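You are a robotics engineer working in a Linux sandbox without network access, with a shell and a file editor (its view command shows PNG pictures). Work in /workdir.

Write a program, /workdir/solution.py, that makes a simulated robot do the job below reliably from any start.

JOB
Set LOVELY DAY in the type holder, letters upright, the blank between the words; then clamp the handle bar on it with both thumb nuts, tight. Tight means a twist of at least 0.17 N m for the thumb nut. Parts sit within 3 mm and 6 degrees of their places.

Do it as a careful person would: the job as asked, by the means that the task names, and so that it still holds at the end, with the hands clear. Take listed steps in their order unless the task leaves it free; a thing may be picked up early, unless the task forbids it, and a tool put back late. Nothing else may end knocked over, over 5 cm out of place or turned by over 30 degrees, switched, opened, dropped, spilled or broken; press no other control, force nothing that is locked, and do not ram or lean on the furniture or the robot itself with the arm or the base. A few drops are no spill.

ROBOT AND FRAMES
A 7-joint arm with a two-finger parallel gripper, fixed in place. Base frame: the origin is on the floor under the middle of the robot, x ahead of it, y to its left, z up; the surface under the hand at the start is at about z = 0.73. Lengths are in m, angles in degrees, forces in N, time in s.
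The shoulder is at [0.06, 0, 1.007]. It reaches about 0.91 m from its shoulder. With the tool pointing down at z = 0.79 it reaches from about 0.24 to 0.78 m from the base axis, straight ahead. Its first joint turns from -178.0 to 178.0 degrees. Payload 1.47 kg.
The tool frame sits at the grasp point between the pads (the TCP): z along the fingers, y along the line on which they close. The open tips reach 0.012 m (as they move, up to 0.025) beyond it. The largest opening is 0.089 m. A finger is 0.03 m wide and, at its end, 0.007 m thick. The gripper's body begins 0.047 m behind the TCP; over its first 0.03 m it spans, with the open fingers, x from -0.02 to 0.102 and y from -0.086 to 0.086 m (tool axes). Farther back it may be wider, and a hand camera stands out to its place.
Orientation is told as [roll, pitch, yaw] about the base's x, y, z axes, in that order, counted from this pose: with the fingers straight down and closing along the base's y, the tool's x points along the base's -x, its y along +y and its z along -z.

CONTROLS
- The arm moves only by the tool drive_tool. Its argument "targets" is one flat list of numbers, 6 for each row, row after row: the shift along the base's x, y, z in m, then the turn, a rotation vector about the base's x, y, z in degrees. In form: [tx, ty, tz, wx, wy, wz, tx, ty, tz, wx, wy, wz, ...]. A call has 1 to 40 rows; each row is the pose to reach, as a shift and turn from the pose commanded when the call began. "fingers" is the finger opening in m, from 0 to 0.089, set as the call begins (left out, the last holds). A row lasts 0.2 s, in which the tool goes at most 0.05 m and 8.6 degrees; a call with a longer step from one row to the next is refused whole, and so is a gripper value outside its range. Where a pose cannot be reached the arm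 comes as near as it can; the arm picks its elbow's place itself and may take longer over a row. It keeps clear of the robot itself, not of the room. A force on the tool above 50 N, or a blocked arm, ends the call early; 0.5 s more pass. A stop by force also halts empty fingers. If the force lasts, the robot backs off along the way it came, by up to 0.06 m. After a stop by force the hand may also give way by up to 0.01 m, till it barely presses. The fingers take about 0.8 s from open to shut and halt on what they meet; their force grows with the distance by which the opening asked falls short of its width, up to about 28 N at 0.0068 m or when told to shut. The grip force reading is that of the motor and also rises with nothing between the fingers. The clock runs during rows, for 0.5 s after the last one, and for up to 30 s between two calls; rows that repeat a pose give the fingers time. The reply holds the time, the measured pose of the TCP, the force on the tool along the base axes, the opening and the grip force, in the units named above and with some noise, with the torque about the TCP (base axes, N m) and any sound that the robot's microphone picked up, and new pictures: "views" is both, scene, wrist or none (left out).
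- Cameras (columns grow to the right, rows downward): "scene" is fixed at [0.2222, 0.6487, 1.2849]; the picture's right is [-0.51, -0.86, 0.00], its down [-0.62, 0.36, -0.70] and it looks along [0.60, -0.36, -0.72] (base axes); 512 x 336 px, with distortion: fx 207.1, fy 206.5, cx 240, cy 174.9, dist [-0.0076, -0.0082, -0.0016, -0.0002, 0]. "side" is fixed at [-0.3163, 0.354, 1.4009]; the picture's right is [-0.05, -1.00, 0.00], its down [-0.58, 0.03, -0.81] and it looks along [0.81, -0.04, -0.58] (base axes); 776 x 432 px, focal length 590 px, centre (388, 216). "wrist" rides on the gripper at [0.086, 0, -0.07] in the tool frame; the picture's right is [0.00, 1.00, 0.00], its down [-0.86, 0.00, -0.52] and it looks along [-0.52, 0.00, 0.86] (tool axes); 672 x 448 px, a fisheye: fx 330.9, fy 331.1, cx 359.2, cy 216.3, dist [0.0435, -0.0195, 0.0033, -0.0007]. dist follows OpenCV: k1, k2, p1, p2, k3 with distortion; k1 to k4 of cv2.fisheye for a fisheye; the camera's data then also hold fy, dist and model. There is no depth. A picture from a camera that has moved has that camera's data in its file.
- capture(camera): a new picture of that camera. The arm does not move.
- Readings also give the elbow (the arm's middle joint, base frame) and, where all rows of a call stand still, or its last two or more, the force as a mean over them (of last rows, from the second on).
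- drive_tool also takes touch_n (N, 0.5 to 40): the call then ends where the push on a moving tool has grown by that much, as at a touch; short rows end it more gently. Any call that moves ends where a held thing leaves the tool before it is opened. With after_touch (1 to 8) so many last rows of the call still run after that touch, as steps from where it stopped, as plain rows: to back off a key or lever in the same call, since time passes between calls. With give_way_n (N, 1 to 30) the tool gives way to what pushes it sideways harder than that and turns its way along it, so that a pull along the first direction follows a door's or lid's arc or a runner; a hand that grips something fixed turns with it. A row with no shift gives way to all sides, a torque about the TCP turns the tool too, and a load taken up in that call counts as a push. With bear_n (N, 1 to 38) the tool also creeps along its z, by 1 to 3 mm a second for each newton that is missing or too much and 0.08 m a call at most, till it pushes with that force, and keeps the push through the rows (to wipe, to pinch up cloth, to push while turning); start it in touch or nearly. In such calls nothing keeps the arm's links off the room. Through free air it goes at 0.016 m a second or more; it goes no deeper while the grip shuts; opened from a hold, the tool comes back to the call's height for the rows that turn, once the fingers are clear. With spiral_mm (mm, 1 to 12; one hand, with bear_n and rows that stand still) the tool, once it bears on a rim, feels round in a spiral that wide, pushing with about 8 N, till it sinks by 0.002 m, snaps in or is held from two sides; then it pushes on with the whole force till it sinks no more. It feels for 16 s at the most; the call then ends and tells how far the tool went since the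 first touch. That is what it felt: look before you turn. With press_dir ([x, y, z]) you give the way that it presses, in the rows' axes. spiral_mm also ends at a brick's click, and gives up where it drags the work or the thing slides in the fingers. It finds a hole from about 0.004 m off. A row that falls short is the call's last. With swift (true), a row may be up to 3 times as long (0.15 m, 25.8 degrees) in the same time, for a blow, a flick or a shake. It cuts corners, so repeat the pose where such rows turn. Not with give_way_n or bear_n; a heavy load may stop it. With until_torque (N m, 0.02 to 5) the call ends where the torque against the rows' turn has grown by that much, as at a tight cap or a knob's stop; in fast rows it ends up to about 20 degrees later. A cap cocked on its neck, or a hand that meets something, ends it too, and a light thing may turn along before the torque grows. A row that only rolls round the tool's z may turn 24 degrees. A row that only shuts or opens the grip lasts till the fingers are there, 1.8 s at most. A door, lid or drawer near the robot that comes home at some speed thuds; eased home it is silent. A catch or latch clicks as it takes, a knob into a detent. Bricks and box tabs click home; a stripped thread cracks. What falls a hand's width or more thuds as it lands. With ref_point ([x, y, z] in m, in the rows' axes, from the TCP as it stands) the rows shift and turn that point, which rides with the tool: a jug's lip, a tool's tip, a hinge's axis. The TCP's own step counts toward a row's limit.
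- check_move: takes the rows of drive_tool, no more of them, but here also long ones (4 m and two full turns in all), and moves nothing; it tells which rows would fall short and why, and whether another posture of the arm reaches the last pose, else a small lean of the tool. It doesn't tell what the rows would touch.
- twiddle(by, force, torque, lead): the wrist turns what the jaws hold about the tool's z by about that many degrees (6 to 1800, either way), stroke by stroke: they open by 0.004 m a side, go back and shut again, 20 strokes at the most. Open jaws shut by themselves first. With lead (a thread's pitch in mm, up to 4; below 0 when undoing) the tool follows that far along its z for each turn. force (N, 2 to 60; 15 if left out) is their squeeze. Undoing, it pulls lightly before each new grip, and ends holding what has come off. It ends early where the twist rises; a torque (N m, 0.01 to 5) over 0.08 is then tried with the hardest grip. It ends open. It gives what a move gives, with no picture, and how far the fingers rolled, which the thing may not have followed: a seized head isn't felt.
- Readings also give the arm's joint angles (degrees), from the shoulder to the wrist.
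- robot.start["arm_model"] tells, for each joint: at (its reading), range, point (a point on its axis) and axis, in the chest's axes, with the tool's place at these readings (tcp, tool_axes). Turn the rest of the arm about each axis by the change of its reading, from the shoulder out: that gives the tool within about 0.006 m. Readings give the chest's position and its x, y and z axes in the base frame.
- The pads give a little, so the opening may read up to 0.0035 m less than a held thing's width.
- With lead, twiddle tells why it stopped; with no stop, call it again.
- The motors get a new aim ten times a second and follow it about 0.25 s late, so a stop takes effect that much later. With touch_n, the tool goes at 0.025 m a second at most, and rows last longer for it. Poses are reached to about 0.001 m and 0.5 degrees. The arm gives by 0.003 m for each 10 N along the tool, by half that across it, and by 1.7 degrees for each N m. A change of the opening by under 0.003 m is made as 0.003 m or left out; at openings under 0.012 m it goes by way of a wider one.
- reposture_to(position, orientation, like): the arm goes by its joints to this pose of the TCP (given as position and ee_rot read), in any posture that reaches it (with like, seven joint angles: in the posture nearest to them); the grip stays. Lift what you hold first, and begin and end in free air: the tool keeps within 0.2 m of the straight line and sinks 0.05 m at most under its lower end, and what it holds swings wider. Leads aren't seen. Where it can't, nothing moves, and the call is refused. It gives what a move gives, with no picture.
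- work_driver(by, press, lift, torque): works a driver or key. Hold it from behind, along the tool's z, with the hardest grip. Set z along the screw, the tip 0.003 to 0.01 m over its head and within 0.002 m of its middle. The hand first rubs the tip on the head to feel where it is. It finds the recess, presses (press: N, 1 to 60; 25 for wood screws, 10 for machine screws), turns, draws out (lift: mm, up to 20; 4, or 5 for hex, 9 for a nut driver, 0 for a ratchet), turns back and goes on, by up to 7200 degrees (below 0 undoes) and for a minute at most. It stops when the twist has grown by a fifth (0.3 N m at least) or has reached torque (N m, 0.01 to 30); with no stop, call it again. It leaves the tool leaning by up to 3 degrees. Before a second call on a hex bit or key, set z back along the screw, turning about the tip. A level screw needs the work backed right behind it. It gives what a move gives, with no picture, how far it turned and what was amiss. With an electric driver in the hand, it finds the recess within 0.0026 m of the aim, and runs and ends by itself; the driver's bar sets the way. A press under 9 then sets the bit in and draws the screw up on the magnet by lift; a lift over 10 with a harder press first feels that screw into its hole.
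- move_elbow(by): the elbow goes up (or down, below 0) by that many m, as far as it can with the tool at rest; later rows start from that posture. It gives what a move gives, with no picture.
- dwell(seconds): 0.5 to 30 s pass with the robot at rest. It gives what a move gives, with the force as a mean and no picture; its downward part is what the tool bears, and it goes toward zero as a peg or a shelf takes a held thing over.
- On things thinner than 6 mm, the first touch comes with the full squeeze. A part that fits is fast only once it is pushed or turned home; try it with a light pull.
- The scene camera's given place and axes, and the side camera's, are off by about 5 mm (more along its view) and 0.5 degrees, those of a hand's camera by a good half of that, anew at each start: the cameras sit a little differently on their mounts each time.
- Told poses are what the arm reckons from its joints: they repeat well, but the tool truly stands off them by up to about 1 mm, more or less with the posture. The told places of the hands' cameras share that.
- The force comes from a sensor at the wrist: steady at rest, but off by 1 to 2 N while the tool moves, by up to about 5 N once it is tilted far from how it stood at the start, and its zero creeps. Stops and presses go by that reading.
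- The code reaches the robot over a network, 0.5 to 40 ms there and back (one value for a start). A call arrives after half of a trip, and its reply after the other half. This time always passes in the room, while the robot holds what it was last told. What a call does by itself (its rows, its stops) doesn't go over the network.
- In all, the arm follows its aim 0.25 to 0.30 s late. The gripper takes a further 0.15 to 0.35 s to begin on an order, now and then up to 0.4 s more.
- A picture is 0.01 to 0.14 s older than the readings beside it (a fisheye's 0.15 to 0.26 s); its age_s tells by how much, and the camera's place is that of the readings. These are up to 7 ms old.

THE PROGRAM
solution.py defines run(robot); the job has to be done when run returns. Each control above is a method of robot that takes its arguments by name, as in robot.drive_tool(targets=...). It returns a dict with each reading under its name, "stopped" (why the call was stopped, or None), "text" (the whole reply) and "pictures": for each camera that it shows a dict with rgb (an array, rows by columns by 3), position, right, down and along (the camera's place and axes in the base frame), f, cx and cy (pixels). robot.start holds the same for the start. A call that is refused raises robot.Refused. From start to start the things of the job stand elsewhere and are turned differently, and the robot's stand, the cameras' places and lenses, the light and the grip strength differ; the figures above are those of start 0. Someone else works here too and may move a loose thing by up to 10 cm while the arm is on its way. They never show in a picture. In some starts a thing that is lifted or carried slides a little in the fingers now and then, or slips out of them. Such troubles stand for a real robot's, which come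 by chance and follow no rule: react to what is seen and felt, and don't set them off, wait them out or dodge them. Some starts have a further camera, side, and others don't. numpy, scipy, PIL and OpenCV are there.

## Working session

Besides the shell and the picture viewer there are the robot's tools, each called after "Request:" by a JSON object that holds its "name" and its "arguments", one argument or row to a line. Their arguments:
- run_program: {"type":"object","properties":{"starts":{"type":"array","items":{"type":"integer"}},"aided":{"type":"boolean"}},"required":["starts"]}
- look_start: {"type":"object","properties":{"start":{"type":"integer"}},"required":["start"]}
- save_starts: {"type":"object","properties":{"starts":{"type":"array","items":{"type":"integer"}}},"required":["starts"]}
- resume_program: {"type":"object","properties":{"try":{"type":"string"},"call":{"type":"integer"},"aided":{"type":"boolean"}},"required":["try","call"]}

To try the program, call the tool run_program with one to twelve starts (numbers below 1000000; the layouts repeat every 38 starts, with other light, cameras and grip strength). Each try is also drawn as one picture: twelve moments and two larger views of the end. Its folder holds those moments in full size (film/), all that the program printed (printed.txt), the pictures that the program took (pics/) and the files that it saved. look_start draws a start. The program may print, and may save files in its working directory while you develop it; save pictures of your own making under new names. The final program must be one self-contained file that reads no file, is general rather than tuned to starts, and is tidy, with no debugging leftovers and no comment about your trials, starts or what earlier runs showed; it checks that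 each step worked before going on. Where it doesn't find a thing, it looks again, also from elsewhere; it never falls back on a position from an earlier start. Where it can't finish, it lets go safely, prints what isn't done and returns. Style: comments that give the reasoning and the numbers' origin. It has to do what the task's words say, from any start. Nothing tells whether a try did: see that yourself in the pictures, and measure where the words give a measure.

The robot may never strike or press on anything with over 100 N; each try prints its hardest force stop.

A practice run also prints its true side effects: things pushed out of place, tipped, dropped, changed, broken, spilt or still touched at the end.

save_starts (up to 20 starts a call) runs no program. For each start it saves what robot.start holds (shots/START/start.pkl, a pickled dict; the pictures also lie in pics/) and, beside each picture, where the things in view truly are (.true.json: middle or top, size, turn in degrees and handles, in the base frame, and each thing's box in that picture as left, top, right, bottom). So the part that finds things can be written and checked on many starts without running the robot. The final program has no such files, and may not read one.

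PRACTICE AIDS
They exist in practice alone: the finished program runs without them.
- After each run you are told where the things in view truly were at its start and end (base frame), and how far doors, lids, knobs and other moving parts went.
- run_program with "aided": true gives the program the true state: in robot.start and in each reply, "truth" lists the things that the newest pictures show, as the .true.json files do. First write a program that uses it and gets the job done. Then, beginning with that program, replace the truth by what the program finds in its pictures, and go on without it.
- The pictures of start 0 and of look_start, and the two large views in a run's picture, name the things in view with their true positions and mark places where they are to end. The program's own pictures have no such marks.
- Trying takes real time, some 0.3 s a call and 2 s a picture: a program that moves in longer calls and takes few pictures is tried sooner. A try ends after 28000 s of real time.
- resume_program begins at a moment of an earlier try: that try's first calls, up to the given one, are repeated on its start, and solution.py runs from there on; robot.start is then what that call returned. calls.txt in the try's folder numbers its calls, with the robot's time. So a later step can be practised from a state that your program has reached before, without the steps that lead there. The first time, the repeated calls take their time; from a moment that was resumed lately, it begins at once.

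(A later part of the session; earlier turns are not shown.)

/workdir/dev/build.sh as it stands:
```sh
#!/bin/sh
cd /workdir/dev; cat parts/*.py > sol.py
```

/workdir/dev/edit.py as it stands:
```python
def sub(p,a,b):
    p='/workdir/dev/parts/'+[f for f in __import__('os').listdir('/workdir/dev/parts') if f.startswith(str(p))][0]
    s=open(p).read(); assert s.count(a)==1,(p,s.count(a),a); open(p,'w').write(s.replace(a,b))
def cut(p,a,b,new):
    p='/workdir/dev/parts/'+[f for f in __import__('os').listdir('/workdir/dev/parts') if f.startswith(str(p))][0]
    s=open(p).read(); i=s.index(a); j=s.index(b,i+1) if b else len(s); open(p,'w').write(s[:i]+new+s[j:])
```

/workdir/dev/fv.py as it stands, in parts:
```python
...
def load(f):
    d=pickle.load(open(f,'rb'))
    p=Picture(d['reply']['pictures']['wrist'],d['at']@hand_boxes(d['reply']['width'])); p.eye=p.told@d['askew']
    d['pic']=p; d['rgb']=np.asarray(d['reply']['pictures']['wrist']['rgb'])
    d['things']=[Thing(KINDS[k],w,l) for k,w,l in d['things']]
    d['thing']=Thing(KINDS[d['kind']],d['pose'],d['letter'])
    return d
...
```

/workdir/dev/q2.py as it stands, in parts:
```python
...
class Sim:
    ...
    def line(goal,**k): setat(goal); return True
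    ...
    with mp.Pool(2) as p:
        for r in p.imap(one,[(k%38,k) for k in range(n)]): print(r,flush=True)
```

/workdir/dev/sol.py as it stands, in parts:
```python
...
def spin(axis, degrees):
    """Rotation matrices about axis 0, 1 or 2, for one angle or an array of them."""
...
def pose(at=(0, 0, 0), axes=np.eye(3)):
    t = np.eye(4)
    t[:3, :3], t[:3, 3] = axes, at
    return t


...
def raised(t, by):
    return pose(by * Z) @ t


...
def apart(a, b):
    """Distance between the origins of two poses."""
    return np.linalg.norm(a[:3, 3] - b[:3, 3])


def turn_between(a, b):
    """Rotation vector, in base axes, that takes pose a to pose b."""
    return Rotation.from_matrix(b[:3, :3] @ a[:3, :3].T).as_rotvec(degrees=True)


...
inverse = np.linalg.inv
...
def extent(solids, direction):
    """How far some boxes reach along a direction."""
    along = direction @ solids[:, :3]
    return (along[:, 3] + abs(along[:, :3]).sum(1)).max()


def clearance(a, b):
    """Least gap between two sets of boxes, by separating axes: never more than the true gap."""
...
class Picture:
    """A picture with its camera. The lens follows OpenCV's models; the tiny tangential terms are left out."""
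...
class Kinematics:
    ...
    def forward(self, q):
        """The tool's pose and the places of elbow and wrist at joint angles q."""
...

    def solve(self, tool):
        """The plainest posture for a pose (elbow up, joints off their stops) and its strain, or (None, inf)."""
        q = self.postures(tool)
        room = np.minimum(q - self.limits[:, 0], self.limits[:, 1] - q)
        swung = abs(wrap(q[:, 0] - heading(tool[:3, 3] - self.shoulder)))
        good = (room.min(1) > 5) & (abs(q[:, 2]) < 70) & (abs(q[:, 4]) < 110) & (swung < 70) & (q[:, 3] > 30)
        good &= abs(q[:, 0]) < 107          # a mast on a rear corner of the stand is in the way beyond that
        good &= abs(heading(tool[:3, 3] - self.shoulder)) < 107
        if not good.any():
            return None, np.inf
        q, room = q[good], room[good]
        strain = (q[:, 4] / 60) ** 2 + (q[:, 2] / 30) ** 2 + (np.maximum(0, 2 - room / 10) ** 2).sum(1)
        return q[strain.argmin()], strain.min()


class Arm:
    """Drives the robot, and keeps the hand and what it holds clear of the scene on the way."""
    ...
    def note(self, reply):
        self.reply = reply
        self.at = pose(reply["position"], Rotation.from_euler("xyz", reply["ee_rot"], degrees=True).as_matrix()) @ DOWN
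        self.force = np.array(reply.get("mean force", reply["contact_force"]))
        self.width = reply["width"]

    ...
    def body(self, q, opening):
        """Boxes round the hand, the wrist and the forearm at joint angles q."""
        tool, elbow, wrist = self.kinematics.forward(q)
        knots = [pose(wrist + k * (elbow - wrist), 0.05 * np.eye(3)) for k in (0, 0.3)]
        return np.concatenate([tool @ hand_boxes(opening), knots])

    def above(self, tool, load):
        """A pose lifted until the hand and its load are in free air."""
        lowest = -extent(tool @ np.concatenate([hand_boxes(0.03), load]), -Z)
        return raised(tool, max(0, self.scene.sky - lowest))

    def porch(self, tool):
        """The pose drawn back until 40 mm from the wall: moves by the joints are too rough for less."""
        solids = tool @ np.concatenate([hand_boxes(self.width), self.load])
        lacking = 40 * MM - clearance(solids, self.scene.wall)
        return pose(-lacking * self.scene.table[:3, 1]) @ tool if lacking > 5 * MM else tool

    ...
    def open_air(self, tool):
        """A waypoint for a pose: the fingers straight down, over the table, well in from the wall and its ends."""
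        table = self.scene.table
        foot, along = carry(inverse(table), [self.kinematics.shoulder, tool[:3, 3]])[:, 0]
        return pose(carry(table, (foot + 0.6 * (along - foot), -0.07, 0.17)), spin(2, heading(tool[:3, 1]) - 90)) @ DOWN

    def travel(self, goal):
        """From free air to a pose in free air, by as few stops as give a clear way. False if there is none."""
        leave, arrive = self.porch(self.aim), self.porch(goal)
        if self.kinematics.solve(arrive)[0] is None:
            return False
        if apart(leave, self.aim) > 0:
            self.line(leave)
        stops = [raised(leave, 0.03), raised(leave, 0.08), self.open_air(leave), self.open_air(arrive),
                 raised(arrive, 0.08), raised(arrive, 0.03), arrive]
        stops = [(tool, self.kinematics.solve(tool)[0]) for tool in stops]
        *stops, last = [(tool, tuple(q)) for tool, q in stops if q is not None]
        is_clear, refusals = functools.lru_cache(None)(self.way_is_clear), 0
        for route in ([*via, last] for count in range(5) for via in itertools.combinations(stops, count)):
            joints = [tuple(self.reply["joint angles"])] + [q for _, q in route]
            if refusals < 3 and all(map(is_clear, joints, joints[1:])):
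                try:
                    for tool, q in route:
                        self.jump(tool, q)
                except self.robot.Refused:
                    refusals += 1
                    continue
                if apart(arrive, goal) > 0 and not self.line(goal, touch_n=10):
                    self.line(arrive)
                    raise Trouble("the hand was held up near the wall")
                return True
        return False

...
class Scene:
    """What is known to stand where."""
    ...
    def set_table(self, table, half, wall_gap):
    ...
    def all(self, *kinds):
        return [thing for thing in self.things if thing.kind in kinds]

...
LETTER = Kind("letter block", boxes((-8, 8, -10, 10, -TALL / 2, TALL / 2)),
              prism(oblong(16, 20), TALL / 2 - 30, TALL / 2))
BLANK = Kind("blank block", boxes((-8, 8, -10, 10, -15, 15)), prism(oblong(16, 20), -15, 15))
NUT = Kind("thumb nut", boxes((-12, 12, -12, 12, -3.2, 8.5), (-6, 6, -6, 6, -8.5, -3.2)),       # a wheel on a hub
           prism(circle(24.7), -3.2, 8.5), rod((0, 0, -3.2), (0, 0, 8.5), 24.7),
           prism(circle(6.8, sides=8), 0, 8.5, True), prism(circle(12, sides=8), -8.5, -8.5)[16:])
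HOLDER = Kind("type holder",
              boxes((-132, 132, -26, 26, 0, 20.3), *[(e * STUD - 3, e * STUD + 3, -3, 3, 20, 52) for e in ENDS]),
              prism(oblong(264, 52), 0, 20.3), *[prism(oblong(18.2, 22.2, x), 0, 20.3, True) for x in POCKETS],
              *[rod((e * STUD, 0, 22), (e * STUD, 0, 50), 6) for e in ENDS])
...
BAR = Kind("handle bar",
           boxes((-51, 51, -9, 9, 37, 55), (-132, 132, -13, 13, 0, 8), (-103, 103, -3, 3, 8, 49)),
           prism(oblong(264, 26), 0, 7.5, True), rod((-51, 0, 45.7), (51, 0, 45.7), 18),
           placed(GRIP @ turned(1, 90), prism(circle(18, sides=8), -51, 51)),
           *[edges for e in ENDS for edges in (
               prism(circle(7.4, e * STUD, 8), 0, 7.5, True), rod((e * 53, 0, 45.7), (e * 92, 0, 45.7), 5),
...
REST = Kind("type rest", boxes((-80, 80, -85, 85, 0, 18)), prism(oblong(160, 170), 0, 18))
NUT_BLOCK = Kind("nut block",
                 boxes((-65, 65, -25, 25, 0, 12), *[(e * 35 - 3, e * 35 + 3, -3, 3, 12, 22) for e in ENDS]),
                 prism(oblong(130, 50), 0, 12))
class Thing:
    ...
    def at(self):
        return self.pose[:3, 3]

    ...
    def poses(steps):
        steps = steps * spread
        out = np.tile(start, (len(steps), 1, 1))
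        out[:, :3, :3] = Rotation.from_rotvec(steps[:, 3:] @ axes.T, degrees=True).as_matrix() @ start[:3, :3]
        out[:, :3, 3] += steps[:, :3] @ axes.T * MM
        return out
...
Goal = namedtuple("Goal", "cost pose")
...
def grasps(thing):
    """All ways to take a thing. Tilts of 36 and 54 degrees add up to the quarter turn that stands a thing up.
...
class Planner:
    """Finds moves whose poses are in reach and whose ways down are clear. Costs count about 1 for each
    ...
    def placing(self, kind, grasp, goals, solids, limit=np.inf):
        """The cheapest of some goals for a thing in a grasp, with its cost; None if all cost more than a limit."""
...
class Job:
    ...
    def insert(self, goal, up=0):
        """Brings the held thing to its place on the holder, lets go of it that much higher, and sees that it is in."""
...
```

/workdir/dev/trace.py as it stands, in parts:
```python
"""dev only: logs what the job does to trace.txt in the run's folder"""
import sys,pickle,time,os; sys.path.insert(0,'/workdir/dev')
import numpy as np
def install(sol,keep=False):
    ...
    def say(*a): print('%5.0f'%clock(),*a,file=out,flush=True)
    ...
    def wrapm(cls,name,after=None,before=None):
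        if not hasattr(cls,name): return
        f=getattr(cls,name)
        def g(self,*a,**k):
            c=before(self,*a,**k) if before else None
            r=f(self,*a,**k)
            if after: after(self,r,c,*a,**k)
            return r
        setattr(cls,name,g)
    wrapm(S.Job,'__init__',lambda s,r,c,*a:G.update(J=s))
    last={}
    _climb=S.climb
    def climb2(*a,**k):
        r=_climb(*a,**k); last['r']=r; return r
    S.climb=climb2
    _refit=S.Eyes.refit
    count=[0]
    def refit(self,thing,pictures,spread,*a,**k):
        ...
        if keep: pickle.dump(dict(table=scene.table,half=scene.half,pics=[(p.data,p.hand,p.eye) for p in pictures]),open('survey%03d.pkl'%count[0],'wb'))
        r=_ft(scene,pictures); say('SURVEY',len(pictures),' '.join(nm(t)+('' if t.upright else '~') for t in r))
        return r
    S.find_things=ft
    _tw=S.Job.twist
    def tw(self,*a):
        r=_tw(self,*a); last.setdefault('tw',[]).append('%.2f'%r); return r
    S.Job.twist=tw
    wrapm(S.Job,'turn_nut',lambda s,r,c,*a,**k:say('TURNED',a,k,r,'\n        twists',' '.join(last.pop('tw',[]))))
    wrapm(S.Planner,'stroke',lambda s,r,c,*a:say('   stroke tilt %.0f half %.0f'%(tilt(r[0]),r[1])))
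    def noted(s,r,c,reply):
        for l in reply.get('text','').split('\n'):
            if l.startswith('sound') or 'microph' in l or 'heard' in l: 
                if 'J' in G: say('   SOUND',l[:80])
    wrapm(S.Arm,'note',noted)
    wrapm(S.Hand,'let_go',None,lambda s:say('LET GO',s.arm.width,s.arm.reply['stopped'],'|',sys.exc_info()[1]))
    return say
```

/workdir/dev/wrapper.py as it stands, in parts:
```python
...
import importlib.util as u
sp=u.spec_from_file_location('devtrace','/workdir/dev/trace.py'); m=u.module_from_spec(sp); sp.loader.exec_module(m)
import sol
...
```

```bash
cd /workdir/runs; grep -n -A400 "PICK Y.*350" 028_start44/trace.txt >/dev/null; tail -n 62 032_start44/trace.txt | cut -c1-700; echo ======; grep -E "PRESS|eased|LET GO|SURVEY|PARK|SOUND" 032_start39/trace.txt | cut -c1-170; tail -n 8 032_start39/trace.txt | cut -c1-170
```

```text
  330    refit holder m 0.90 d [-0.1 -0.4  0.0] r [ 0.0  0.0 -0.1] ERR [-0.3  0.6  0.0] yaw 0 tilt 0/0
  330    refit L m 0.96 d [ 0.5 -0.4  0.0] r [0.0 0.0 0.0] ERR [ 0.3 -0.4 -0.2] yaw 0 tilt 0/0
  330    refit O m 0.96 d [-0.0 -0.0  0.0] r [0.0 0.0 0.0] ERR [-0.5  0.5 -0.2] yaw 0 tilt 0/0
  330    refit V m 0.95 d [-0.1 -0.1  0.0] r [0.0 0.0 0.0] ERR [ 0.3 -0.1 -0.2] yaw 0 tilt 0/0
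  330    refit E m 0.95 d [0.1 0.1 0.0] r [0.0 0.0 0.0] ERR [ 0.1  0.5 -0.2] yaw 0 tilt 0/0
  330    refit L m 0.97 d [0.2 0.0 0.0] r [0.0 0.0 0.0] ERR [-0.0 -0.1 -0.2] yaw -1 tilt 0/0
  330    refit Y m 0.97 d [-0.2 -0.1  0.0] r [0.0 0.0 0.0] ERR [ 0.3  0.3 -0.2] yaw 0 tilt 0/0
  330    refit _ m 0.76 d [-0.2 -0.1  0.0] r [0.0 0.0 0.0] ERR [ 0.1 -0.2  0.5] yaw 0 tilt 0/0
  330    refit D m 0.96 d [-0.3 -0.1  0.0] r [0.0 0.0 0.0] ERR [-0.2  0.3 -0.2] yaw 0 tilt 0/0
  330    refit A m 0.94 d [-0.3  0.0  0.0] r [0.0 0.0 0.0] ERR [-0.4 -0.1 -0.2] yaw 0 tilt 0/0
  330    refit Y m 0.97 d [0.2 0.5 0.0] r [0.0 0.0 0.0] ERR [-0.2 -0.2 -0.2] yaw -1 tilt 0/0
  330 PICK bar [544.8 334.5 730.0] tilt 0 grip [ 0.0  0.0 59.7] w 18
  337    refit bar m 0.46 d [ 0.4 -0.7  0.0] r [ 0.0  0.0 -0.0] ERR [ 1.2 -0.2  0.3] yaw 0 tilt 0/0
  340    lower short -0.3 xy [-0.5  0.0] tilt 0 [0.4 0.1 0.6] 
  347    held bar ERR [-0.2  0.8 -0.8] yaw 1 tilt 0/0 toolx [ 0.7 -0.7 -0.0]
  347    refit holder m 0.46 d [-0.1 -0.1  0.0] r [0.0 0.0 0.0] ERR [-0.4  0.6  0.0] yaw 0 tilt 0/0
  350    lower short 0.4 xy [ 0.0 -0.2] tilt 0 [0.1 0.1 0.2] 
  353    refit bar m 0.52 d [-0.5  0.2  0.0] r [0.0 0.0 0.0] ERR [-0.9  0.8  0.3] yaw 0 tilt 0/0
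  353 PICK nut [512.8  92.2 738.7] tilt 0 grip [ 0.0  0.0 22.5] w 24
  359    refit nut m 0.64 d [ 0.4 -0.5  0.0] r [0.0 0.0 0.0] ERR [ 0.2 -0.3  0.7] yaw 0 tilt 0/0
  363    lower short -0.6 xy [-0.5  0.3] tilt 0 [0.3 0.0 0.6] 
  369    held nut ERR [ 0.6  0.0 -0.0] yaw 0 tilt 0/0 toolx [ 0.8 -0.6 -0.0]
  369    refit holder m 0.62 d [-0.0  0.0  0.0] r [0.0 0.0 0.0] ERR [-0.4  0.6  0.0] yaw 0 tilt 0/0
  372    lower short 1.1 xy [ 0.1 -0.4] tilt 0 [ 0.0  0.0 -0.9] stopped in row 2: the force on the tool 
  375    refit nut m 0.76 d [ 0.5 -0.9  0.0] r [0.0 0.0 0.0] ERR [-0.7  0.1 -0.0] yaw 0 tilt 0/0
  375 PICK nut [613.6 376.8 739.0] tilt 12 grip [ 0.9  0.0 22.3] w 24
  382    refit nut m 0.54 d [ 0.2 -0.4  0.0] r [0.0 0.0 0.0] ERR [-0.2  0.5  1.0] yaw 0 tilt 0/0
  387    lower short 0.1 xy [-0.1 -0.1] tilt 12 [ 0.2 -0.1  0.7] 
  394    held nut ERR [-0.5 -0.1 -0.0] yaw 0 tilt 0/0 toolx [ 0.8 -0.6 -0.2]
  394    refit holder m 0.33 d [-0.1  0.5  0.0] r [0.0 0.0 0.0] ERR [-0.5  1.1  0.0] yaw -1 tilt 0/0
  398    lower short 1.0 xy [-0.4  0.3] tilt 12 [0.0 0.3 0.7] stopped in row 2: the force on the tool 
  401    refit nut m 0.69 d [-0.6  0.5  0.0] r [0.0 0.0 0.0] ERR [-0.3  0.2 -0.0] yaw 0 tilt 0/0
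  401    stroke tilt 0 half 45
  408    refit nut m 0.62 d [ 0.7 -1.5  0.0] r [0.0 0.0 0.0] ERR [-0.6 -0.0 -0.0] yaw 0 tilt 0/0
  410    lower short -0.2 xy [-0.3 -0.7] tilt 0 [-0.1  0.0  0.6] 
  490 TURNED (-1, np.float64(1691.9999999999786), 0.1) {'step': 90} 0.026709821589711677 
        twists -0.00 0.00 0.00 0.02 0.01 0.02 -0.01 -0.00 -0.00 -0.01 -0.01 -0.03 -0.01 -0.03 0.00 0.01 -0.01 0.00 -0.00 0.01 -0.00 -0.01 -0.00 0.02 -0.00 0.02 0.00 0.00 -0.01 -0.03 -0.00 -0.03 -0.00 -0.02 0.01 -0.03
  490    stroke tilt 0 half 45
  495    refit nut m 0.67 d [-0.5  0.3  0.0] r [0.0 0.0 0.0] ERR [-0.2 -0.0 -0.0] yaw 0 tilt 0/0
  498    lower short -0.7 xy [-0.6 -0.3] tilt 0 [0.2 0.3 0.4] 
  574 TURNED (1, np.float64(1691.9999999999786), 0.1) {'step': 90} 0.04166280877860243 
        twists 0.00 -0.01 0.00 0.03 0.00 0.01 -0.00 0.01 -0.01 -0.03 -0.01 0.02 0.00 0.00 0.00 -0.01 0.00 0.02 0.00 0.02 -0.01 -0.02 0.00 0.02 -0.00 0.02 -0.01 -0.02 0.00 -0.02 -0.01 0.03 -0.01 0.03 0.00 -0.03
  574    stroke tilt 0 half 45
  577    refit nut m 0.67 d [-0.3 -0.2  0.0] r [0.0 0.0 0.0] ERR [-0.1 -0.3  0.5] yaw 0 tilt 0/0
  579    lower short 0.2 xy [-0.5 -0.4] tilt 0 [0.0 0.1 0.2] 
  668 TURNED (1, 1200, 0.1) {'step': 7.5} 0.1213807106547469 
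        twists -0.01 0.02 0.02 0.01 0.01 0.01 -0.00 0.00 0.02 0.03 0.02 0.02 0.02 0.00 0.02 0.01 0.00 0.01 0.03 0.02 0.03 0.02 0.01 0.03 0.03 0.02 -0.00 -0.01 0.02 -0.00 0.02 0.02 0.02 0.03 0.03 0.01 0.01 0.02 0.01 -0.01 0.03 -0.00 0.00 0.00 0.02 0.01 -0.01 0.03 0.02 0.02 0.02 0.03 0.00 0.01 -0.00 0.02 0.01 0.03 0.01 -0.01 0.03 0.00 -0.00 0.02 0.01 -0.01 0.00 0.01 0.02 -0.00 0.02 0.02 0.00 0.00 0.02 0.02 0.02 0.01 -0.01 0.01 0.00 0.03 0.04 0.01 0.03 0.01 0.01 0.01 0.02 0.03 -0.00 -0.01 0.00 0.04 0.08 0.09 0.11
  668    stroke tilt 0 half 45
  674    refit nut m 0.64 d [-0.0  0.3  0.0] r [0.0 0.0 0.0] ERR [-0.7 -0.2  0.5] yaw 0 tilt 0/0
  677    lower short -0.3 xy [-0.4  0.1] tilt 0 [ 0.4  0.2 -0.1] 
  722 TURNED (-1, 1200, 0.25) {'step': 7.5} 0.25833491634072814 
        twists -0.00 0.02 0.03 0.02 0.02 0.05 0.03 0.02 0.05 0.03 0.03 0.06 0.05 -0.02 0.04 0.08 0.05 0.05 0.08 0.10 0.08 0.08 0.09 0.08 0.07 0.09 -0.00 0.08 0.08 0.14 0.11 0.10 0.14 0.11 0.14 0.17 0.15 0.15 0.17 -0.02 0.16 0.17 0.17 0.19 0.22 0.21 0.17 0.24
  722    stroke tilt 0 half 45
  728    refit nut m 0.67 d [-1.2 -1.3  0.0] r [0.0 0.0 0.0] ERR [-0.4  0.1  0.3] yaw 0 tilt 0/0
  731    lower short -0.4 xy [ 0.1 -0.2] tilt 0 [0.6 0.1 0.5] 
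  735 TURNED (1, 1200, 0.25) {'step': 7.5} 0.26946483347854727 
        twists 0.00 0.27
  735    stroke tilt 0 half 45
  741    refit nut m 0.63 d [0.3 0.8 0.0] r [0.0 0.0 0.0] ERR [-0.2  0.1  0.6] yaw 0 tilt 0/0
  744    lower short -0.6 xy [-0.3  0.0] tilt 0 [0.6 0.6 0.4] 
  755 TURNED (-1, 1200, 0.25) {'step': 7.5} 0.2630570591566366 
        twists -0.02 -0.02 0.18 0.21 0.21 0.22 0.23 0.07 0.25
======
   53 SURVEY 15 holder rest block bar L Y D L V E Y O A nut nut _
  102    eased -0.1 up 0 xy [-0.1 -0.6] [ 0.2 -1.1  1.9] grip 28.1
  123    eased -0.3 up 0 xy [-0.1 -0.3] [ 0.0 -0.7  1.1] grip 27.7
  146    eased 0.3 up 0 xy [ 0.1 -1.0] [ 0.8 -0.9  0.4] grip 28.1
  170    PRESS {} sank 14.6 [ 1.1 -2.3  1.1] 
  170    eased -0.1 up 0 xy [ 0.6 -1.1] [ 1.8 -1.9  0.5] grip 27.6
  191    eased -0.1 up 0 xy [0.1 0.2] [-0.8 -0.4  1.9] grip 27.9
  216    PRESS {} sank 0.1 [-1.5 -3.0  7.2] 
  221    PRESS {'spiral_mm': 4} sank 15.2 [-1.8 -2.5  6.3] stopped in row 6: it sank and bears agai
  221    eased 1.1 up 0 xy [ 0.5 -2.3] [ 0.0 -0.4  0.0] grip 27.9
  246    PRESS {} sank 0.3 [-1.9 -2.6  7.3] 
  249    PRESS {'spiral_mm': 4} sank 14.8 [-1.6 -2.3  4.6] stopped in row 6: it sank and bears agai
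  250    eased 2.6 up 0 xy [ 1.0 -1.0] [ 0.1 -0.6 -0.5] grip 28.4
  265    SOUND heard: thud
  265 LET GO 0.0 the held thing left the tool; the commanded pose is now the measured one | the held thing left the tool
  317 SURVEY 15 holder rest block bar L Y Y L V O A E _ nut nut ?~
  358 PARK [465.4 133.6 746.8]
  394 LET GO 0.0 the held thing left the tool; the commanded pose is now the measured one | the held thing left the tool
  443 SURVEY 15 holder rest block bar Y L Y V L O A E _ nut nut ?~
  487 PARK [507.8  91.2 746.8]
  487 LET GO 0.0158 None | the arm finds no way through the air
  389    lower short -0.3 xy [ 0.1 -0.4] tilt 0 [ 0.0 -0.4 -0.1] 
  394 LET GO 0.0 the held thing left the tool; the commanded pose is now the measured one | the held thing left the tool
  443 SURVEY 15 holder rest block bar Y L Y V L O A E _ nut nut ?~
  443 PICK ? [444.7 108.4 739.4] tilt 36 grip [-0.1 -0.0 31.9] w 16
  481    refit ? m 0.67 d [2.0 0.5 0.0] r [0.0 0.0 0.2] ERR [ 0.7  1.9 -0.6] yaw 0 tilt 90/90
  484    lower short -0.1 xy [ 0.1 -0.2] tilt 36 [ 0.1 -0.3  0.2] 
  487 PARK [507.8  91.2 746.8]
  487 LET GO 0.0158 None | the arm finds no way through the air
```

```bash
cd /workdir/runs; grep -E "PRESS|eased|LET GO|SURVEY|PARK|SOUND" 032_start41/trace.txt | cut -c1-170; tail -n 50 032_start41/trace.txt | cut -c1-500
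```

```text
   53 SURVEY 15 holder rest block bar Y V O L L Y D A E nut nut _
   99 LET GO 0.0 the held thing left the tool; the commanded pose is now the measured one | the held thing left the tool
  147 SURVEY 15 holder rest block bar Y Y V O L D A E L nut nut _
  199    eased 1.0 up 0 xy [-0.1  0.2] [0.0 0.0 0.4] grip 27.9
  224    eased 0.1 up 0 xy [-0.3  0.0] [ 0.0  0.1 -0.2] grip 27.9
  246    eased 7.6 up 9 xy [-0.2 -0.5] [ 0.1  0.0 -0.3] grip 27.9
  267    PRESS {} sank 14.0 [-1.9  0.8  3.9] 
  267    eased 0.3 up 0 xy [-0.1 -0.2] [-4.7  1.8 10.2] grip 27.9
  288    PRESS {} sank 0.3 [-3.4  1.4  7.7] 
  291    PRESS {'spiral_mm': 4} sank 15.4 [-1.6  1.3  4.5] stopped in row 6: it sank and bears agai
  292    eased 1.0 up 0 xy [-0.5  0.3] [0.0 0.0 0.0] grip 28.2
  312    eased -0.1 up 0 xy [-0.0  0.4] [0.0 0.2 0.4] grip 28.2
  338    eased 1.3 up 0 xy [-0.0  0.2] [-0.3  0.2 -0.1] grip 27.6
  360    eased 7.9 up 9 xy [-0.1  0.2] [ 0.0  0.1 -0.3] grip 27.6
  389    PRESS {} sank 0.0 [-4.8  1.0  7.8] 
  390    eased 3.4 up 0 xy [-0.4 -0.2] [-3.8  0.4  5.0] grip 28.7
  412    eased -0.1 up 0 xy [0.0 0.5] [0.4 0.0 0.4] grip 27.5
  519 LET GO 0.0324 None | the hand was held up beside a thumb nut
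  571 SURVEY 15 holder rest block bar V O D ? ? ? ? ? ? nut nut
  837 LET GO 0.0324 None | there is no room to turn a thumb nut
  427    refit V m 0.94 d [ 0.1 -0.2  0.0] r [0.0 0.0 0.0] ERR [-0.1 -0.2 -0.2] yaw -0 tilt 0/0
  427    refit E m 0.93 d [ 0.3 -0.0  0.0] r [0.0 0.0 0.0] ERR [-0.3  0.4 -0.2] yaw -0 tilt 0/0
  427    refit L m 0.94 d [-0.3 -0.3  0.0] r [0.0 0.0 0.0] ERR [-0.3 -0.5 -0.2] yaw -0 tilt 0/0
  427    refit Y m 0.94 d [-0.5 -0.2  0.0] r [0.0 0.0 0.0] ERR [-1.0  0.1 -0.2] yaw -0 tilt 0/0
  427    refit _ m 0.73 d [-0.2 -0.2  0.0] r [0.0 0.0 0.0] ERR [-1.1  0.5  0.5] yaw -0 tilt 0/0
  427    refit D m 0.94 d [-0.2  0.1  0.0] r [0.0 0.0 0.0] ERR [-0.6  0.2 -0.2] yaw -0 tilt 0/0
  427    refit A m 0.94 d [0.1 0.2 0.0] r [0.0 0.0 0.0] ERR [-0.7 -0.2 -0.2] yaw -0 tilt 0/0
  427    refit Y m 0.95 d [0.0 0.3 0.0] r [0.0 0.0 0.0] ERR [-0.3  0.3 -0.2] yaw -1 tilt 0/0
  427 PICK bar [ 623.0 -194.4  730.0] tilt 18 grip [-0.0 14.1 57.5] w 18
  434    refit bar m 0.40 d [0.1 0.8 0.0] r [ 0.0  0.0 -0.5] ERR [-0.9  0.4  0.3] yaw -0 tilt 0/0
  436    lower short 0.2 xy [ 0.1 -0.2] tilt 18 [ 0.0  0.1 -0.3] 
  448    held bar ERR [-0.4 -0.9  0.6] yaw 0 tilt 2/0 toolx [-0.6  0.8 -0.0]
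  448    refit holder m 0.83 d [ 0.5 -0.1  0.0] r [0.0 0.0 0.0] ERR [-0.3  0.0  0.0] yaw -0 tilt 0/0
  451    lower short 4.8 xy [-0.1 -0.3] tilt 18 [ 0.5 -0.7 -1.1] stopped in row 1: the force on the tool 
  454    refit bar m 0.48 d [ 0.1 -0.0  0.0] r [0.0 0.0 0.0] ERR [0.9 0.0 0.3] yaw -0 tilt 0/0
  454 PICK nut [ 455.7 -429.4  738.1] tilt 0 grip [ 0.0  0.0 22.5] w 24
  463    refit nut m 0.60 d [-0.1  0.1  0.0] r [0.0 0.0 0.0] ERR [-0.3  0.7  0.1] yaw 0 tilt 0/0
  468    lower short 0.0 xy [-0.2 -0.7] tilt 0 [-0.2  0.1 -0.2] 
  475    held nut ERR [-1.2  0.7 -0.6] yaw 0 tilt 0/0 toolx [ 0.8 -0.6  0.0]
  475    refit holder m 0.67 d [-0.5 -0.4  0.0] r [0.0 0.0 0.0] ERR [-0.7 -0.4  0.0] yaw -0 tilt 0/0
  478    lower short 0.3 xy [-0.3 -0.0] tilt 0 [0.3 0.1 0.1] stopped in row 2: the force on the tool 
  482    refit nut m 0.66 d [-0.4 -0.1  0.0] r [0.0 0.0 0.0] ERR [-0.8  0.2 -0.0] yaw 0 tilt 0/0
  482 PICK nut [ 539.2 -289.7  738.5] tilt 0 grip [ 0.0  0.0 22.5] w 24
  488    refit nut m 0.66 d [ 0.7 -0.2  0.0] r [0.0 0.0 0.0] ERR [-0.1  0.1  0.5] yaw 0 tilt 0/0
  492    lower short -0.2 xy [0.3 0.1] tilt 0 [ 0.0 -0.1  0.0] 
  500    held nut ERR [-1.2 -0.2 -0.5] yaw 0 tilt 1/0 toolx [ 0.5 -0.9  0.0]
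  500    refit holder m 0.40 d [-0.7  1.0  0.0] r [0.0 0.0 0.0] ERR [-0.4 -0.4  0.0] yaw -0 tilt 0/0
  503    lower short 1.6 xy [-0.4  0.1] tilt 0 [-1.4  0.7  2.4] 
  506    refit nut m 0.76 d [-1.0  0.8  0.0] r [0.0 0.0 0.0] ERR [-1.8 -0.2 -0.0] yaw 0 tilt 0/0
  506    stroke tilt 0 half 45
  511    refit nut m 0.61 d [ 1.1 -0.9  0.0] r [0.0 0.0 0.0] ERR [-0.0  0.4 -0.0] yaw 0 tilt 0/0
  514    lower short -0.3 xy [-0.5  0.1] tilt 0 [-0.3 -0.3 -0.6] 
  519 LET GO 0.0324 None | the hand was held up beside a thumb nut
  571 SURVEY 15 holder rest block bar V O D ? ? ? ? ? ? nut nut
  571    stroke tilt 0 half 45
  608    refit nut m 0.62 d [-0.2  0.3  0.0] r [0.0 0.0 0.0] ERR [-0.5  0.1 -0.5] yaw 0 tilt 0/0
  611    lower short -0.6 xy [-0.3 -0.3] tilt 0 [-0.1 -0.1 -0.3] 
  679 TURNED (-1, np.float64(1508.3875553644132), 0.1) {'step': 90} 0.02577615236415668 
        twists 0.01 -0.01 0.00 0.02 0.00 0.02 0.01 -0.02 0.01 -0.02 0.01 -0.03 0.01 0.00 0.01 0.03 -0.00 0.01 0.00 0.02 0.00 -0.02 0.00 0.02 -0.01 -0.01 0.00 0.01 0.01 -0.00 0.01 0.02 0.00 -0.02
  679    stroke tilt 0 half 45
  684    refit nut m 0.63 d [-0.3 -0.7  0.0] r [0.0 0.0 0.0] ERR [-0.9 -0.6  0.1] yaw 0 tilt 0/0
  686    lower short 0.0 xy [-0.4  0.3] tilt 0 [-0.3  0.2 -0.3] 
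  766 TURNED (1, np.float64(1715.643691237841), 0.1) {'step': 90} 0.03722852034118562 
        twists 0.00 0.01 -0.01 0.02 -0.00 -0.00 -0.01 0.02 0.00 0.00 -0.00 -0.00 -0.00 -0.03 -0.00 -0.01 -0.00 -0.00 0.00 0.02 -0.00 -0.03 0.00 0.03 0.01 -0.02 0.00 -0.03 -0.01 -0.02 -0.00 -0.04 0.00 -0.02 0.00 0.02 -0.00 0.03
  766    stroke tilt 0 half 45
  768    refit nut m 0.65 d [ 0.3 -0.4  0.0] r [0.0 0.0 0.0] ERR [-0.5 -0.5  0.3] yaw 0 tilt 0/0
  771    lower short -0.1 xy [-0.8  0.0] tilt 0 [-0.3  0.2 -0.4] 
  837 TURNED (1, 1200, 0.1) {'step': 7.5} 0.14682105814461333 
        twists 0.00 0.02 0.03 0.02 0.02 0.00 0.02 0.03 0.01 0.02 0.01 0.02 0.02 -0.01 0.02 0.00 0.02 0.01 0.01 0.02 0.01 0.02 0.02 0.03 0.01 0.00 0.01 0.02 0.03 0.02 0.02 0.02 0.02 0.03 0.02 0.01 0.02 0.02 0.02 -0.00 0.03 0.02 0.02 0.02 0.02 0.01 0.01 0.03 0.02 0.02 0.02 0.04 -0.00 0.03 0.03 0.03 0.02 0.02 0.03 0.03 0.03 0.03 0.02 0.02 0.02 -0.00 0.03 0.03 0.06 0.06 0.14
  837 LET GO 0.0324 None | there is no room to turn a thumb nut
```

View /workdir/runs/032_start44/film.png

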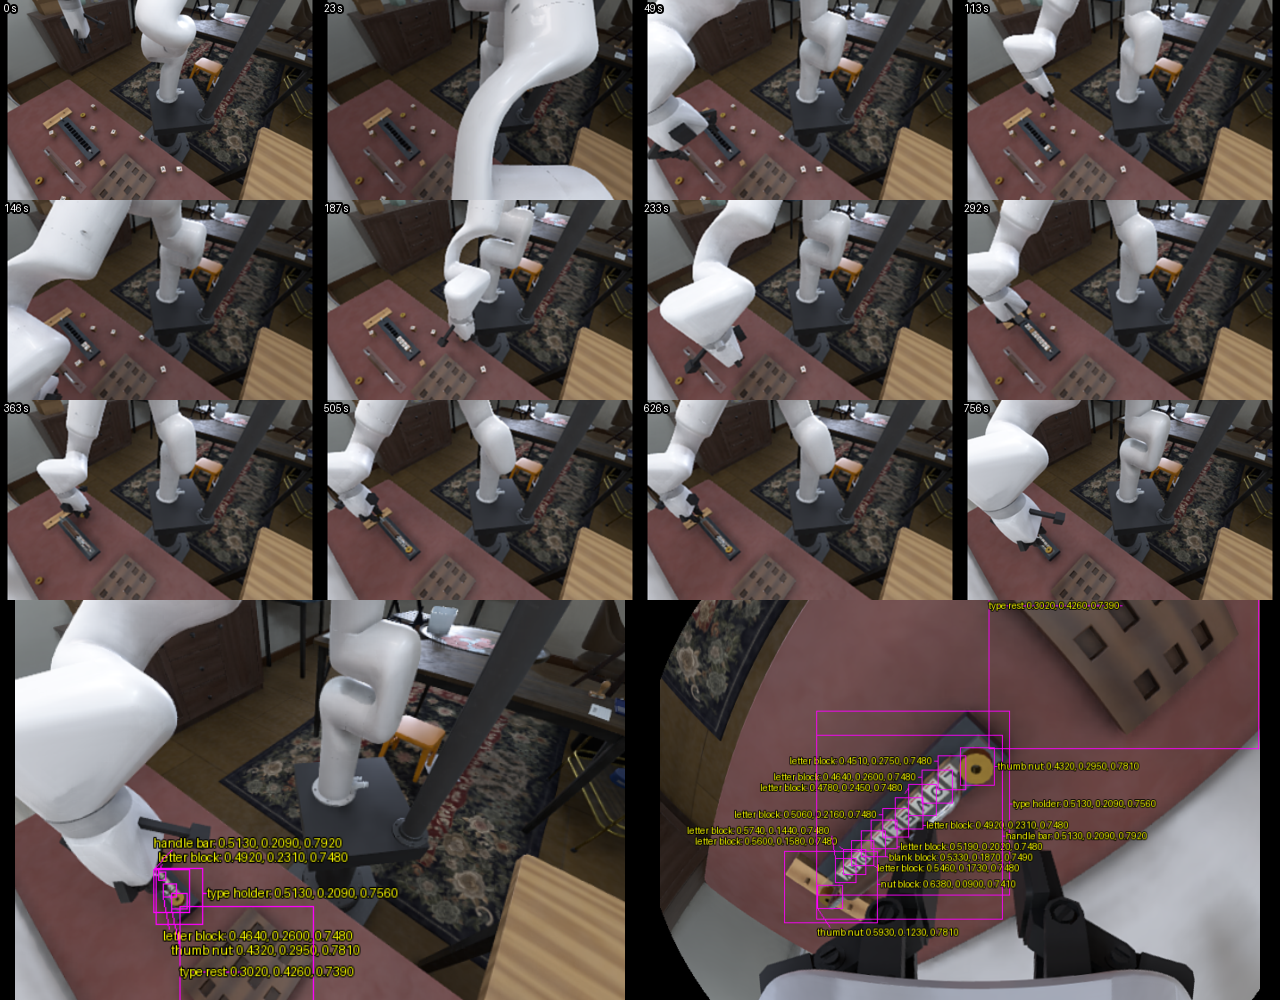

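```bash
cd /workdir/runs; sed -n '/ 265 SOUND/,$p' 032_start39/trace.txt | cut -c1-170; tail -n 28 032_start39/trace.txt | head -12 | cut -c1-170; ls 032_start39/*.pkl | tail -5; grep -n -E " 5[01][0-9]\.. s" 032_start41/calls.txt; tail -5 032_start39/calls.txt
```

```text
  244    lower short 17.7 xy [ 0.9 -0.9] tilt 0 [ 0.0 -0.8  1.0] stopped in row 2: the force on the tool 
  246    PRESS {} sank 0.3 [-1.9 -2.6  7.3] 
  249    PRESS {'spiral_mm': 4} sank 14.8 [-1.6 -2.3  4.6] stopped in row 6: it sank and bears agai
  250    eased 2.6 up 0 xy [ 1.0 -1.0] [ 0.1 -0.6 -0.5] grip 28.4
  253    refit _ m 0.70 d [ 1.0 -1.0  0.0] r [0.0 0.0 0.0] ERR [-0.8  0.5  0.5] yaw -0 tilt 0/0
  253 PICK D [365.2 258.8 746.7] tilt 0 grip [ 6.0  0.0 30.8] w 20
  257    refit D m 0.98 d [ 0.5 -0.8  0.0] r [0.0 0.0 0.1] ERR [-0.3 -0.1 -0.3] yaw 0 tilt 0/0
  260    lower short -0.1 xy [ 0.5 -0.3] tilt 0 [-0.3 -0.2 -0.1] 
  265    SOUND heard: thud
  265 LET GO 0.0 the held thing left the tool; the commanded pose is now the measured one | the held thing left the tool
  317 SURVEY 15 holder rest block bar L Y Y L V O A E _ nut nut ?~
  317 PICK ? [458.6 223.8 737.7] tilt 36 grip [ 1.7 -0.0 30.3] w 20
032_start39/fit027.pkl
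032_start39/fit029.pkl
032_start39/survey001.pkl
032_start39/survey024.pkl
032_start39/survey028.pkl
250:250 502.9 s drive_tool
251:251 504.0 s drive_tool
252:252 505.4 s drive_tool
253:253 506.1 s drive_tool
254:254 507.4 s drive_tool
255:255 510.7 s reposture_to
256:256 511.4 s drive_tool
257:257 514.1 s drive_tool
258:258 517.0 s drive_tool
259:259 519.2 s drive_tool
234 488.7 s drive_tool
235 492.4 s drive_tool
236 493.6 s drive_tool
237 495.1 s drive_tool
238 496.1 s drive_tool
```

```bash
cd /workdir/runs; sed -n '/317 SURVEY/,$p' 032_start39/trace.txt | cut -c1-170; cd ../dev;  export OMP_NUM_THREADS=1 OPENBLAS_NUM_THREADS=1; cat >> rp.py <<'EOF'
KINDS={k.name:k for k in (LETTER,BLANK,NUT,HOLDER,BAR,REST,NUT_BLOCK)}
def survey(f):
    d=pickle.load(open('/workdir/runs/'+f,'rb')); sc=Scene(); sc.set_table(d['table'],d['half'],.013); P=[]
    for data,hand,eye in d['pics']:
        p=Picture(data,hand); p.eye=eye; p.rgb=np.asarray(data['rgb']); P.append(p)
    return sc,P
class Fake:
    class Refused(Exception): pass
    def __init__(s,st): s.start=st
def state(run,n,start=3):
    """scene and arm at a saved fit"""
    d=pickle.load(open('/workdir/runs/%s/fit%03d.pkl'%(run,n),'rb'))
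    s=pickle.load(open(sorted(glob.glob('/workdir/runs/%s/survey*.pkl'%run))[0],'rb')); sc=Scene(); sc.set_table(s['table'],s['half'],.013)
    sc.things=[Thing(KINDS[k],w,l) for k,w,l in d['things']]
    arm=Arm(Fake(pickle.load(open('/workdir/shots/%d/start.pkl'%start,'rb'))),sc); arm.note(d['reply']); arm.aim=arm.at
    return d,sc,arm
EOF
cat > t12.py <<'EOF'
from rp import *
import sol,q2
d,sc,arm=state('032_start39',29,1); pl=Planner(sc,arm); pl.whim=1
th=[t for t in sc.all(LETTER) if not t.letter][0]
print(np.array(arm.reply['joint angles']),arm.kinematics.solve(arm.at))
log=[]; q2.rig(arm,log); arm.robot.Refused=Fake.Refused
def wic(self, first, last):
    first,last=np.array(first),np.array(last)
    solids = self.scene.solids(); r=[]
    for q in np.linspace(first, last, int(abs(last - first).max() / 4) + 3)[1:-1]:
        moving = np.concatenate([self.body(q, self.width), self.kinematics.forward(q)[0] @ self.load])
        r.append((-extent(moving, -Z)-self.scene.sky, clearance(moving, solids), clearance(moving, self.scene.wall)))
    r=np.min(r,0)*1e3; ok=r[0]>-6 and r[1]>6 and r[2]>22
    print('  ',np.round(first),np.round(last),r,ok)
    return ok
sol.Arm.way_is_clear=wic
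grip=inverse(arm.at)@th.pose
for g in grasps(th):
    if abs(g.grip[:3,:3]-grip[:3,:3]).max()<.05 and abs(g.grip[:3,3]-[-.0001,0,.0319]).max()<.0005: grasp=g
sc.things.remove(th); arm.load=grasp.grip@th.kind.solids; arm.width=.016
goals=[Goal(0,pose((.5078,.0912,.7468),spin(2,y))) for y in range(0,360,30)]
b=pl.placing(LETTER,grasp,[g for g in goals if (g.pose@inverse(grasp.grip))[2,2]<-.5],sc.solids()); print(b.cost)
tool=arm.above(b.pose@inverse(grasp.grip),arm.load); print(tool,arm.kinematics.solve(tool),arm.kinematics.solve(arm.porch(tool)))
print(arm.travel(tool))
EOF
python t12.py
```

```text
  317 SURVEY 15 holder rest block bar L Y Y L V O A E _ nut nut ?~
  317 PICK ? [458.6 223.8 737.7] tilt 36 grip [ 1.7 -0.0 30.3] w 20
  352    refit ? m 0.66 d [ 0.5 -0.2  0.0] r [ 0.0  0.0 -1.0] ERR [-0.9  1.5 -0.3] yaw -0 tilt 90/90
  355    lower short -0.0 xy [-0.3  0.9] tilt 36 [-0.3 -0.3 -0.2] 
  358 PARK [465.4 133.6 746.8]
  367    held ? ERR [-0.7  1.0 -0.8] yaw 0 tilt 1/0 toolx [-0.5  0.3  0.8]
  371    lower short 0.2 xy [-0.3  0.2] tilt 54 [-0.4 -0.2  1.4] 
  383    refit ? m 0.63 d [-0.4  0.2  0.0] r [ 0.0  0.0 -1.5] ERR [-1.0  0.8 -0.2] yaw -1 tilt 0/0
  383 PICK D [465.1 133.7 746.8] tilt 0 grip [ 6.0  0.0 30.8] w 20
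  387    refit D m 0.98 d [ 0.2 -0.3  0.0] r [ 0.0  0.0 -0.1] ERR [-0.8  0.5 -0.2] yaw 0 tilt 0/0
  389    lower short -0.3 xy [ 0.1 -0.4] tilt 0 [ 0.0 -0.4 -0.1] 
  394 LET GO 0.0 the held thing left the tool; the commanded pose is now the measured one | the held thing left the tool
  443 SURVEY 15 holder rest block bar Y L Y V L O A E _ nut nut ?~
  443 PICK ? [444.7 108.4 739.4] tilt 36 grip [-0.1 -0.0 31.9] w 16
  481    refit ? m 0.67 d [2.0 0.5 0.0] r [0.0 0.0 0.2] ERR [ 0.7  1.9 -0.6] yaw 0 tilt 90/90
  484    lower short -0.1 xy [ 0.1 -0.2] tilt 36 [ 0.1 -0.3  0.2] 
  487 PARK [507.8  91.2 746.8]
  487 LET GO 0.0158 None | the arm finds no way through the air
[ -20.1    8.3    3.9  152.1  -92.8  -31.2 -145. ] (array([ -27.5,    8.4,   11.3,  152.2,  -93.2,  -30.2, -145. ]), np.float64(2.553624170960391))
1.7906120666668723
[[-0.5  0.5 -0.7  0.5]
 [ 0.3  0.9  0.4  0.1]
 [ 0.8  0.  -0.6  0.8]
 [ 0.   0.   0.   1. ]] (array([  -4.9,   51. ,    3.5,   70.9,   21. ,  107. , -154.5]), np.float64(0.13591604463269213)) (array([  -4.9,   51. ,    3.5,   70.9,   21. ,  107. , -154.5]), np.float64(0.13591604463269213))
   [ -20.    8.    4.  152.  -93.  -31. -145.] [  -5.   51.    4.   71.   21.  107. -154.] [-80.4 -10.4 247.3] False
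   [ -20.    8.    4.  152.  -93.  -31. -145.] [ 18. -16.  -5. 160.  75.  19.  76.] [ -4.1  65.9 336.1] True
   [ 18. -16.  -5. 160.  75.  19.  76.] [  -5.   51.    4.   71.   21.  107. -154.] [  0.6  60.6 204.5] True
True
```

```bash
cd /workdir/dev; export OMP_NUM_THREADS=1 OPENBLAS_NUM_THREADS=1; cat > /tmp/e1.py <<'EOF'
import sys; sys.path.insert(0,'/workdir/dev')
from edit import *
sub(30,'''    def solve(self, tool):
        """The plainest posture for a pose (elbow up, joints off their stops) and its strain, or (None, inf)."""''',
'''    def solve(self, tool, like=None):
        """The plainest posture for a pose (elbow up, joints off their stops) and its strain, or (None, inf).

        With like, the posture is the one nearest to those joint angles.
        """''')
sub(30,"        return q[strain.argmin()], strain.min()","""        best = np.argmin(strain if like is None else ((q - like) ** 2).sum(1))
        return tuple(q[best]), strain[best]""")
cut(30,"        if self.kinematics.solve(arrive)[0] is None:","        is_clear, refusals",'''        last = arrive, self.kinematics.solve(arrive)[0]
        if not last[1]:
            return False
        if apart(leave, self.aim) > 0:
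            self.line(leave)
        stops = ([(raised(leave, up), self.reply["joint angles"]) for up in (0.03, 0.08)]
                 + [(raised(self.open_air(end), up), None) for end in (leave, arrive) for up in (0, 0.1)]
                 + [(raised(arrive, up), last[1]) for up in (0.08, 0.03)])
        stops = [(tool, q) for tool, like in stops for q in self.kinematics.solve(tool, like)[:1] if q]
''')
p='/workdir/dev/q2.py'; s=open(p).read()
s=s.replace("pl=Planner(sc,arm);","pl=Planner(sc,arm); pl.whim=seed%4; pl.dice=rng;").replace("range(n)]","range(int(sys.argv[2]) if sys.argv[2:] else 0,n)]")
open(p,'w').write(s)
p='/workdir/dev/trace.py'; s=open(p).read()
s=s.replace("""    wrapm(S.Job,'__init__',lambda s,r,c,*a:G.update(J=s))""","""    def inited(s,r,c,robot):
        G.update(J=s)
        if keep: pickle.dump(robot.start,open('start.pkl','wb'))
    wrapm(S.Job,'__init__',inited)
    _jump=S.Arm.jump
    def jump(self,tool,q):
        q0=np.array(self.reply['joint angles'])
        try: return _jump(self,tool,q)
        except self.robot.Refused as e:
            say('   REFUSED',q0,np.array(q),str(e)[:150]); raise
    S.Arm.jump=jump
    wrapm(S.Arm,'travel',lambda s,r,c,g:r or say('   NOWAY',np.array(s.reply['joint angles']),s.kinematics.solve(g),g[:3].ravel().round(3).tolist()))
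    def driven(s,r,c,poses,**k):
        if not r and not s.reply['stopped']: say('   SHORT',(s.at[:3,3]-poses[-1][:3,3])*1e3,S.turn_between(poses[-1],s.at),k,np.array(s.reply['joint angles']),[l for l in s.reply['text'].split('\\n') if 'short' in l or 'row' in l])
    wrapm(S.Arm,'drive',driven)""")
s=s.replace("""last.setdefault('tw',[]).append('%.2f'%r)""","""last.setdefault('tw',[]).append('%.0f'%(r*100)); last['f']=max(last.get('f',0),np.hypot(*self.arm.force[:2]))""")
s=s.replace("""say('TURNED',a,k,r,""","""say('TURNED %d %.0f %.2f'%a,k,'%.2f'%r,'maxF %.1f'%last.pop('f',0),""")
open(p,'w').write(s)
EOF
python /tmp/e1.py; sh build.sh; timeout 550 python q2.py 200 > /tmp/q2.txt; grep -c . /tmp/q2.txt; grep -E "NO|LOOP" /tmp/q2.txt; grep -o "j[0-9]" /tmp/q2.txt | sort | uniq -c
```

```text
200
(4, 80) 15s NOPLAN [-275.4  296.2  738. ]
(4, 156) 16s NOPLAN [-288.  318.  738.]
     75 j1
    172 j2
     28 j3
```

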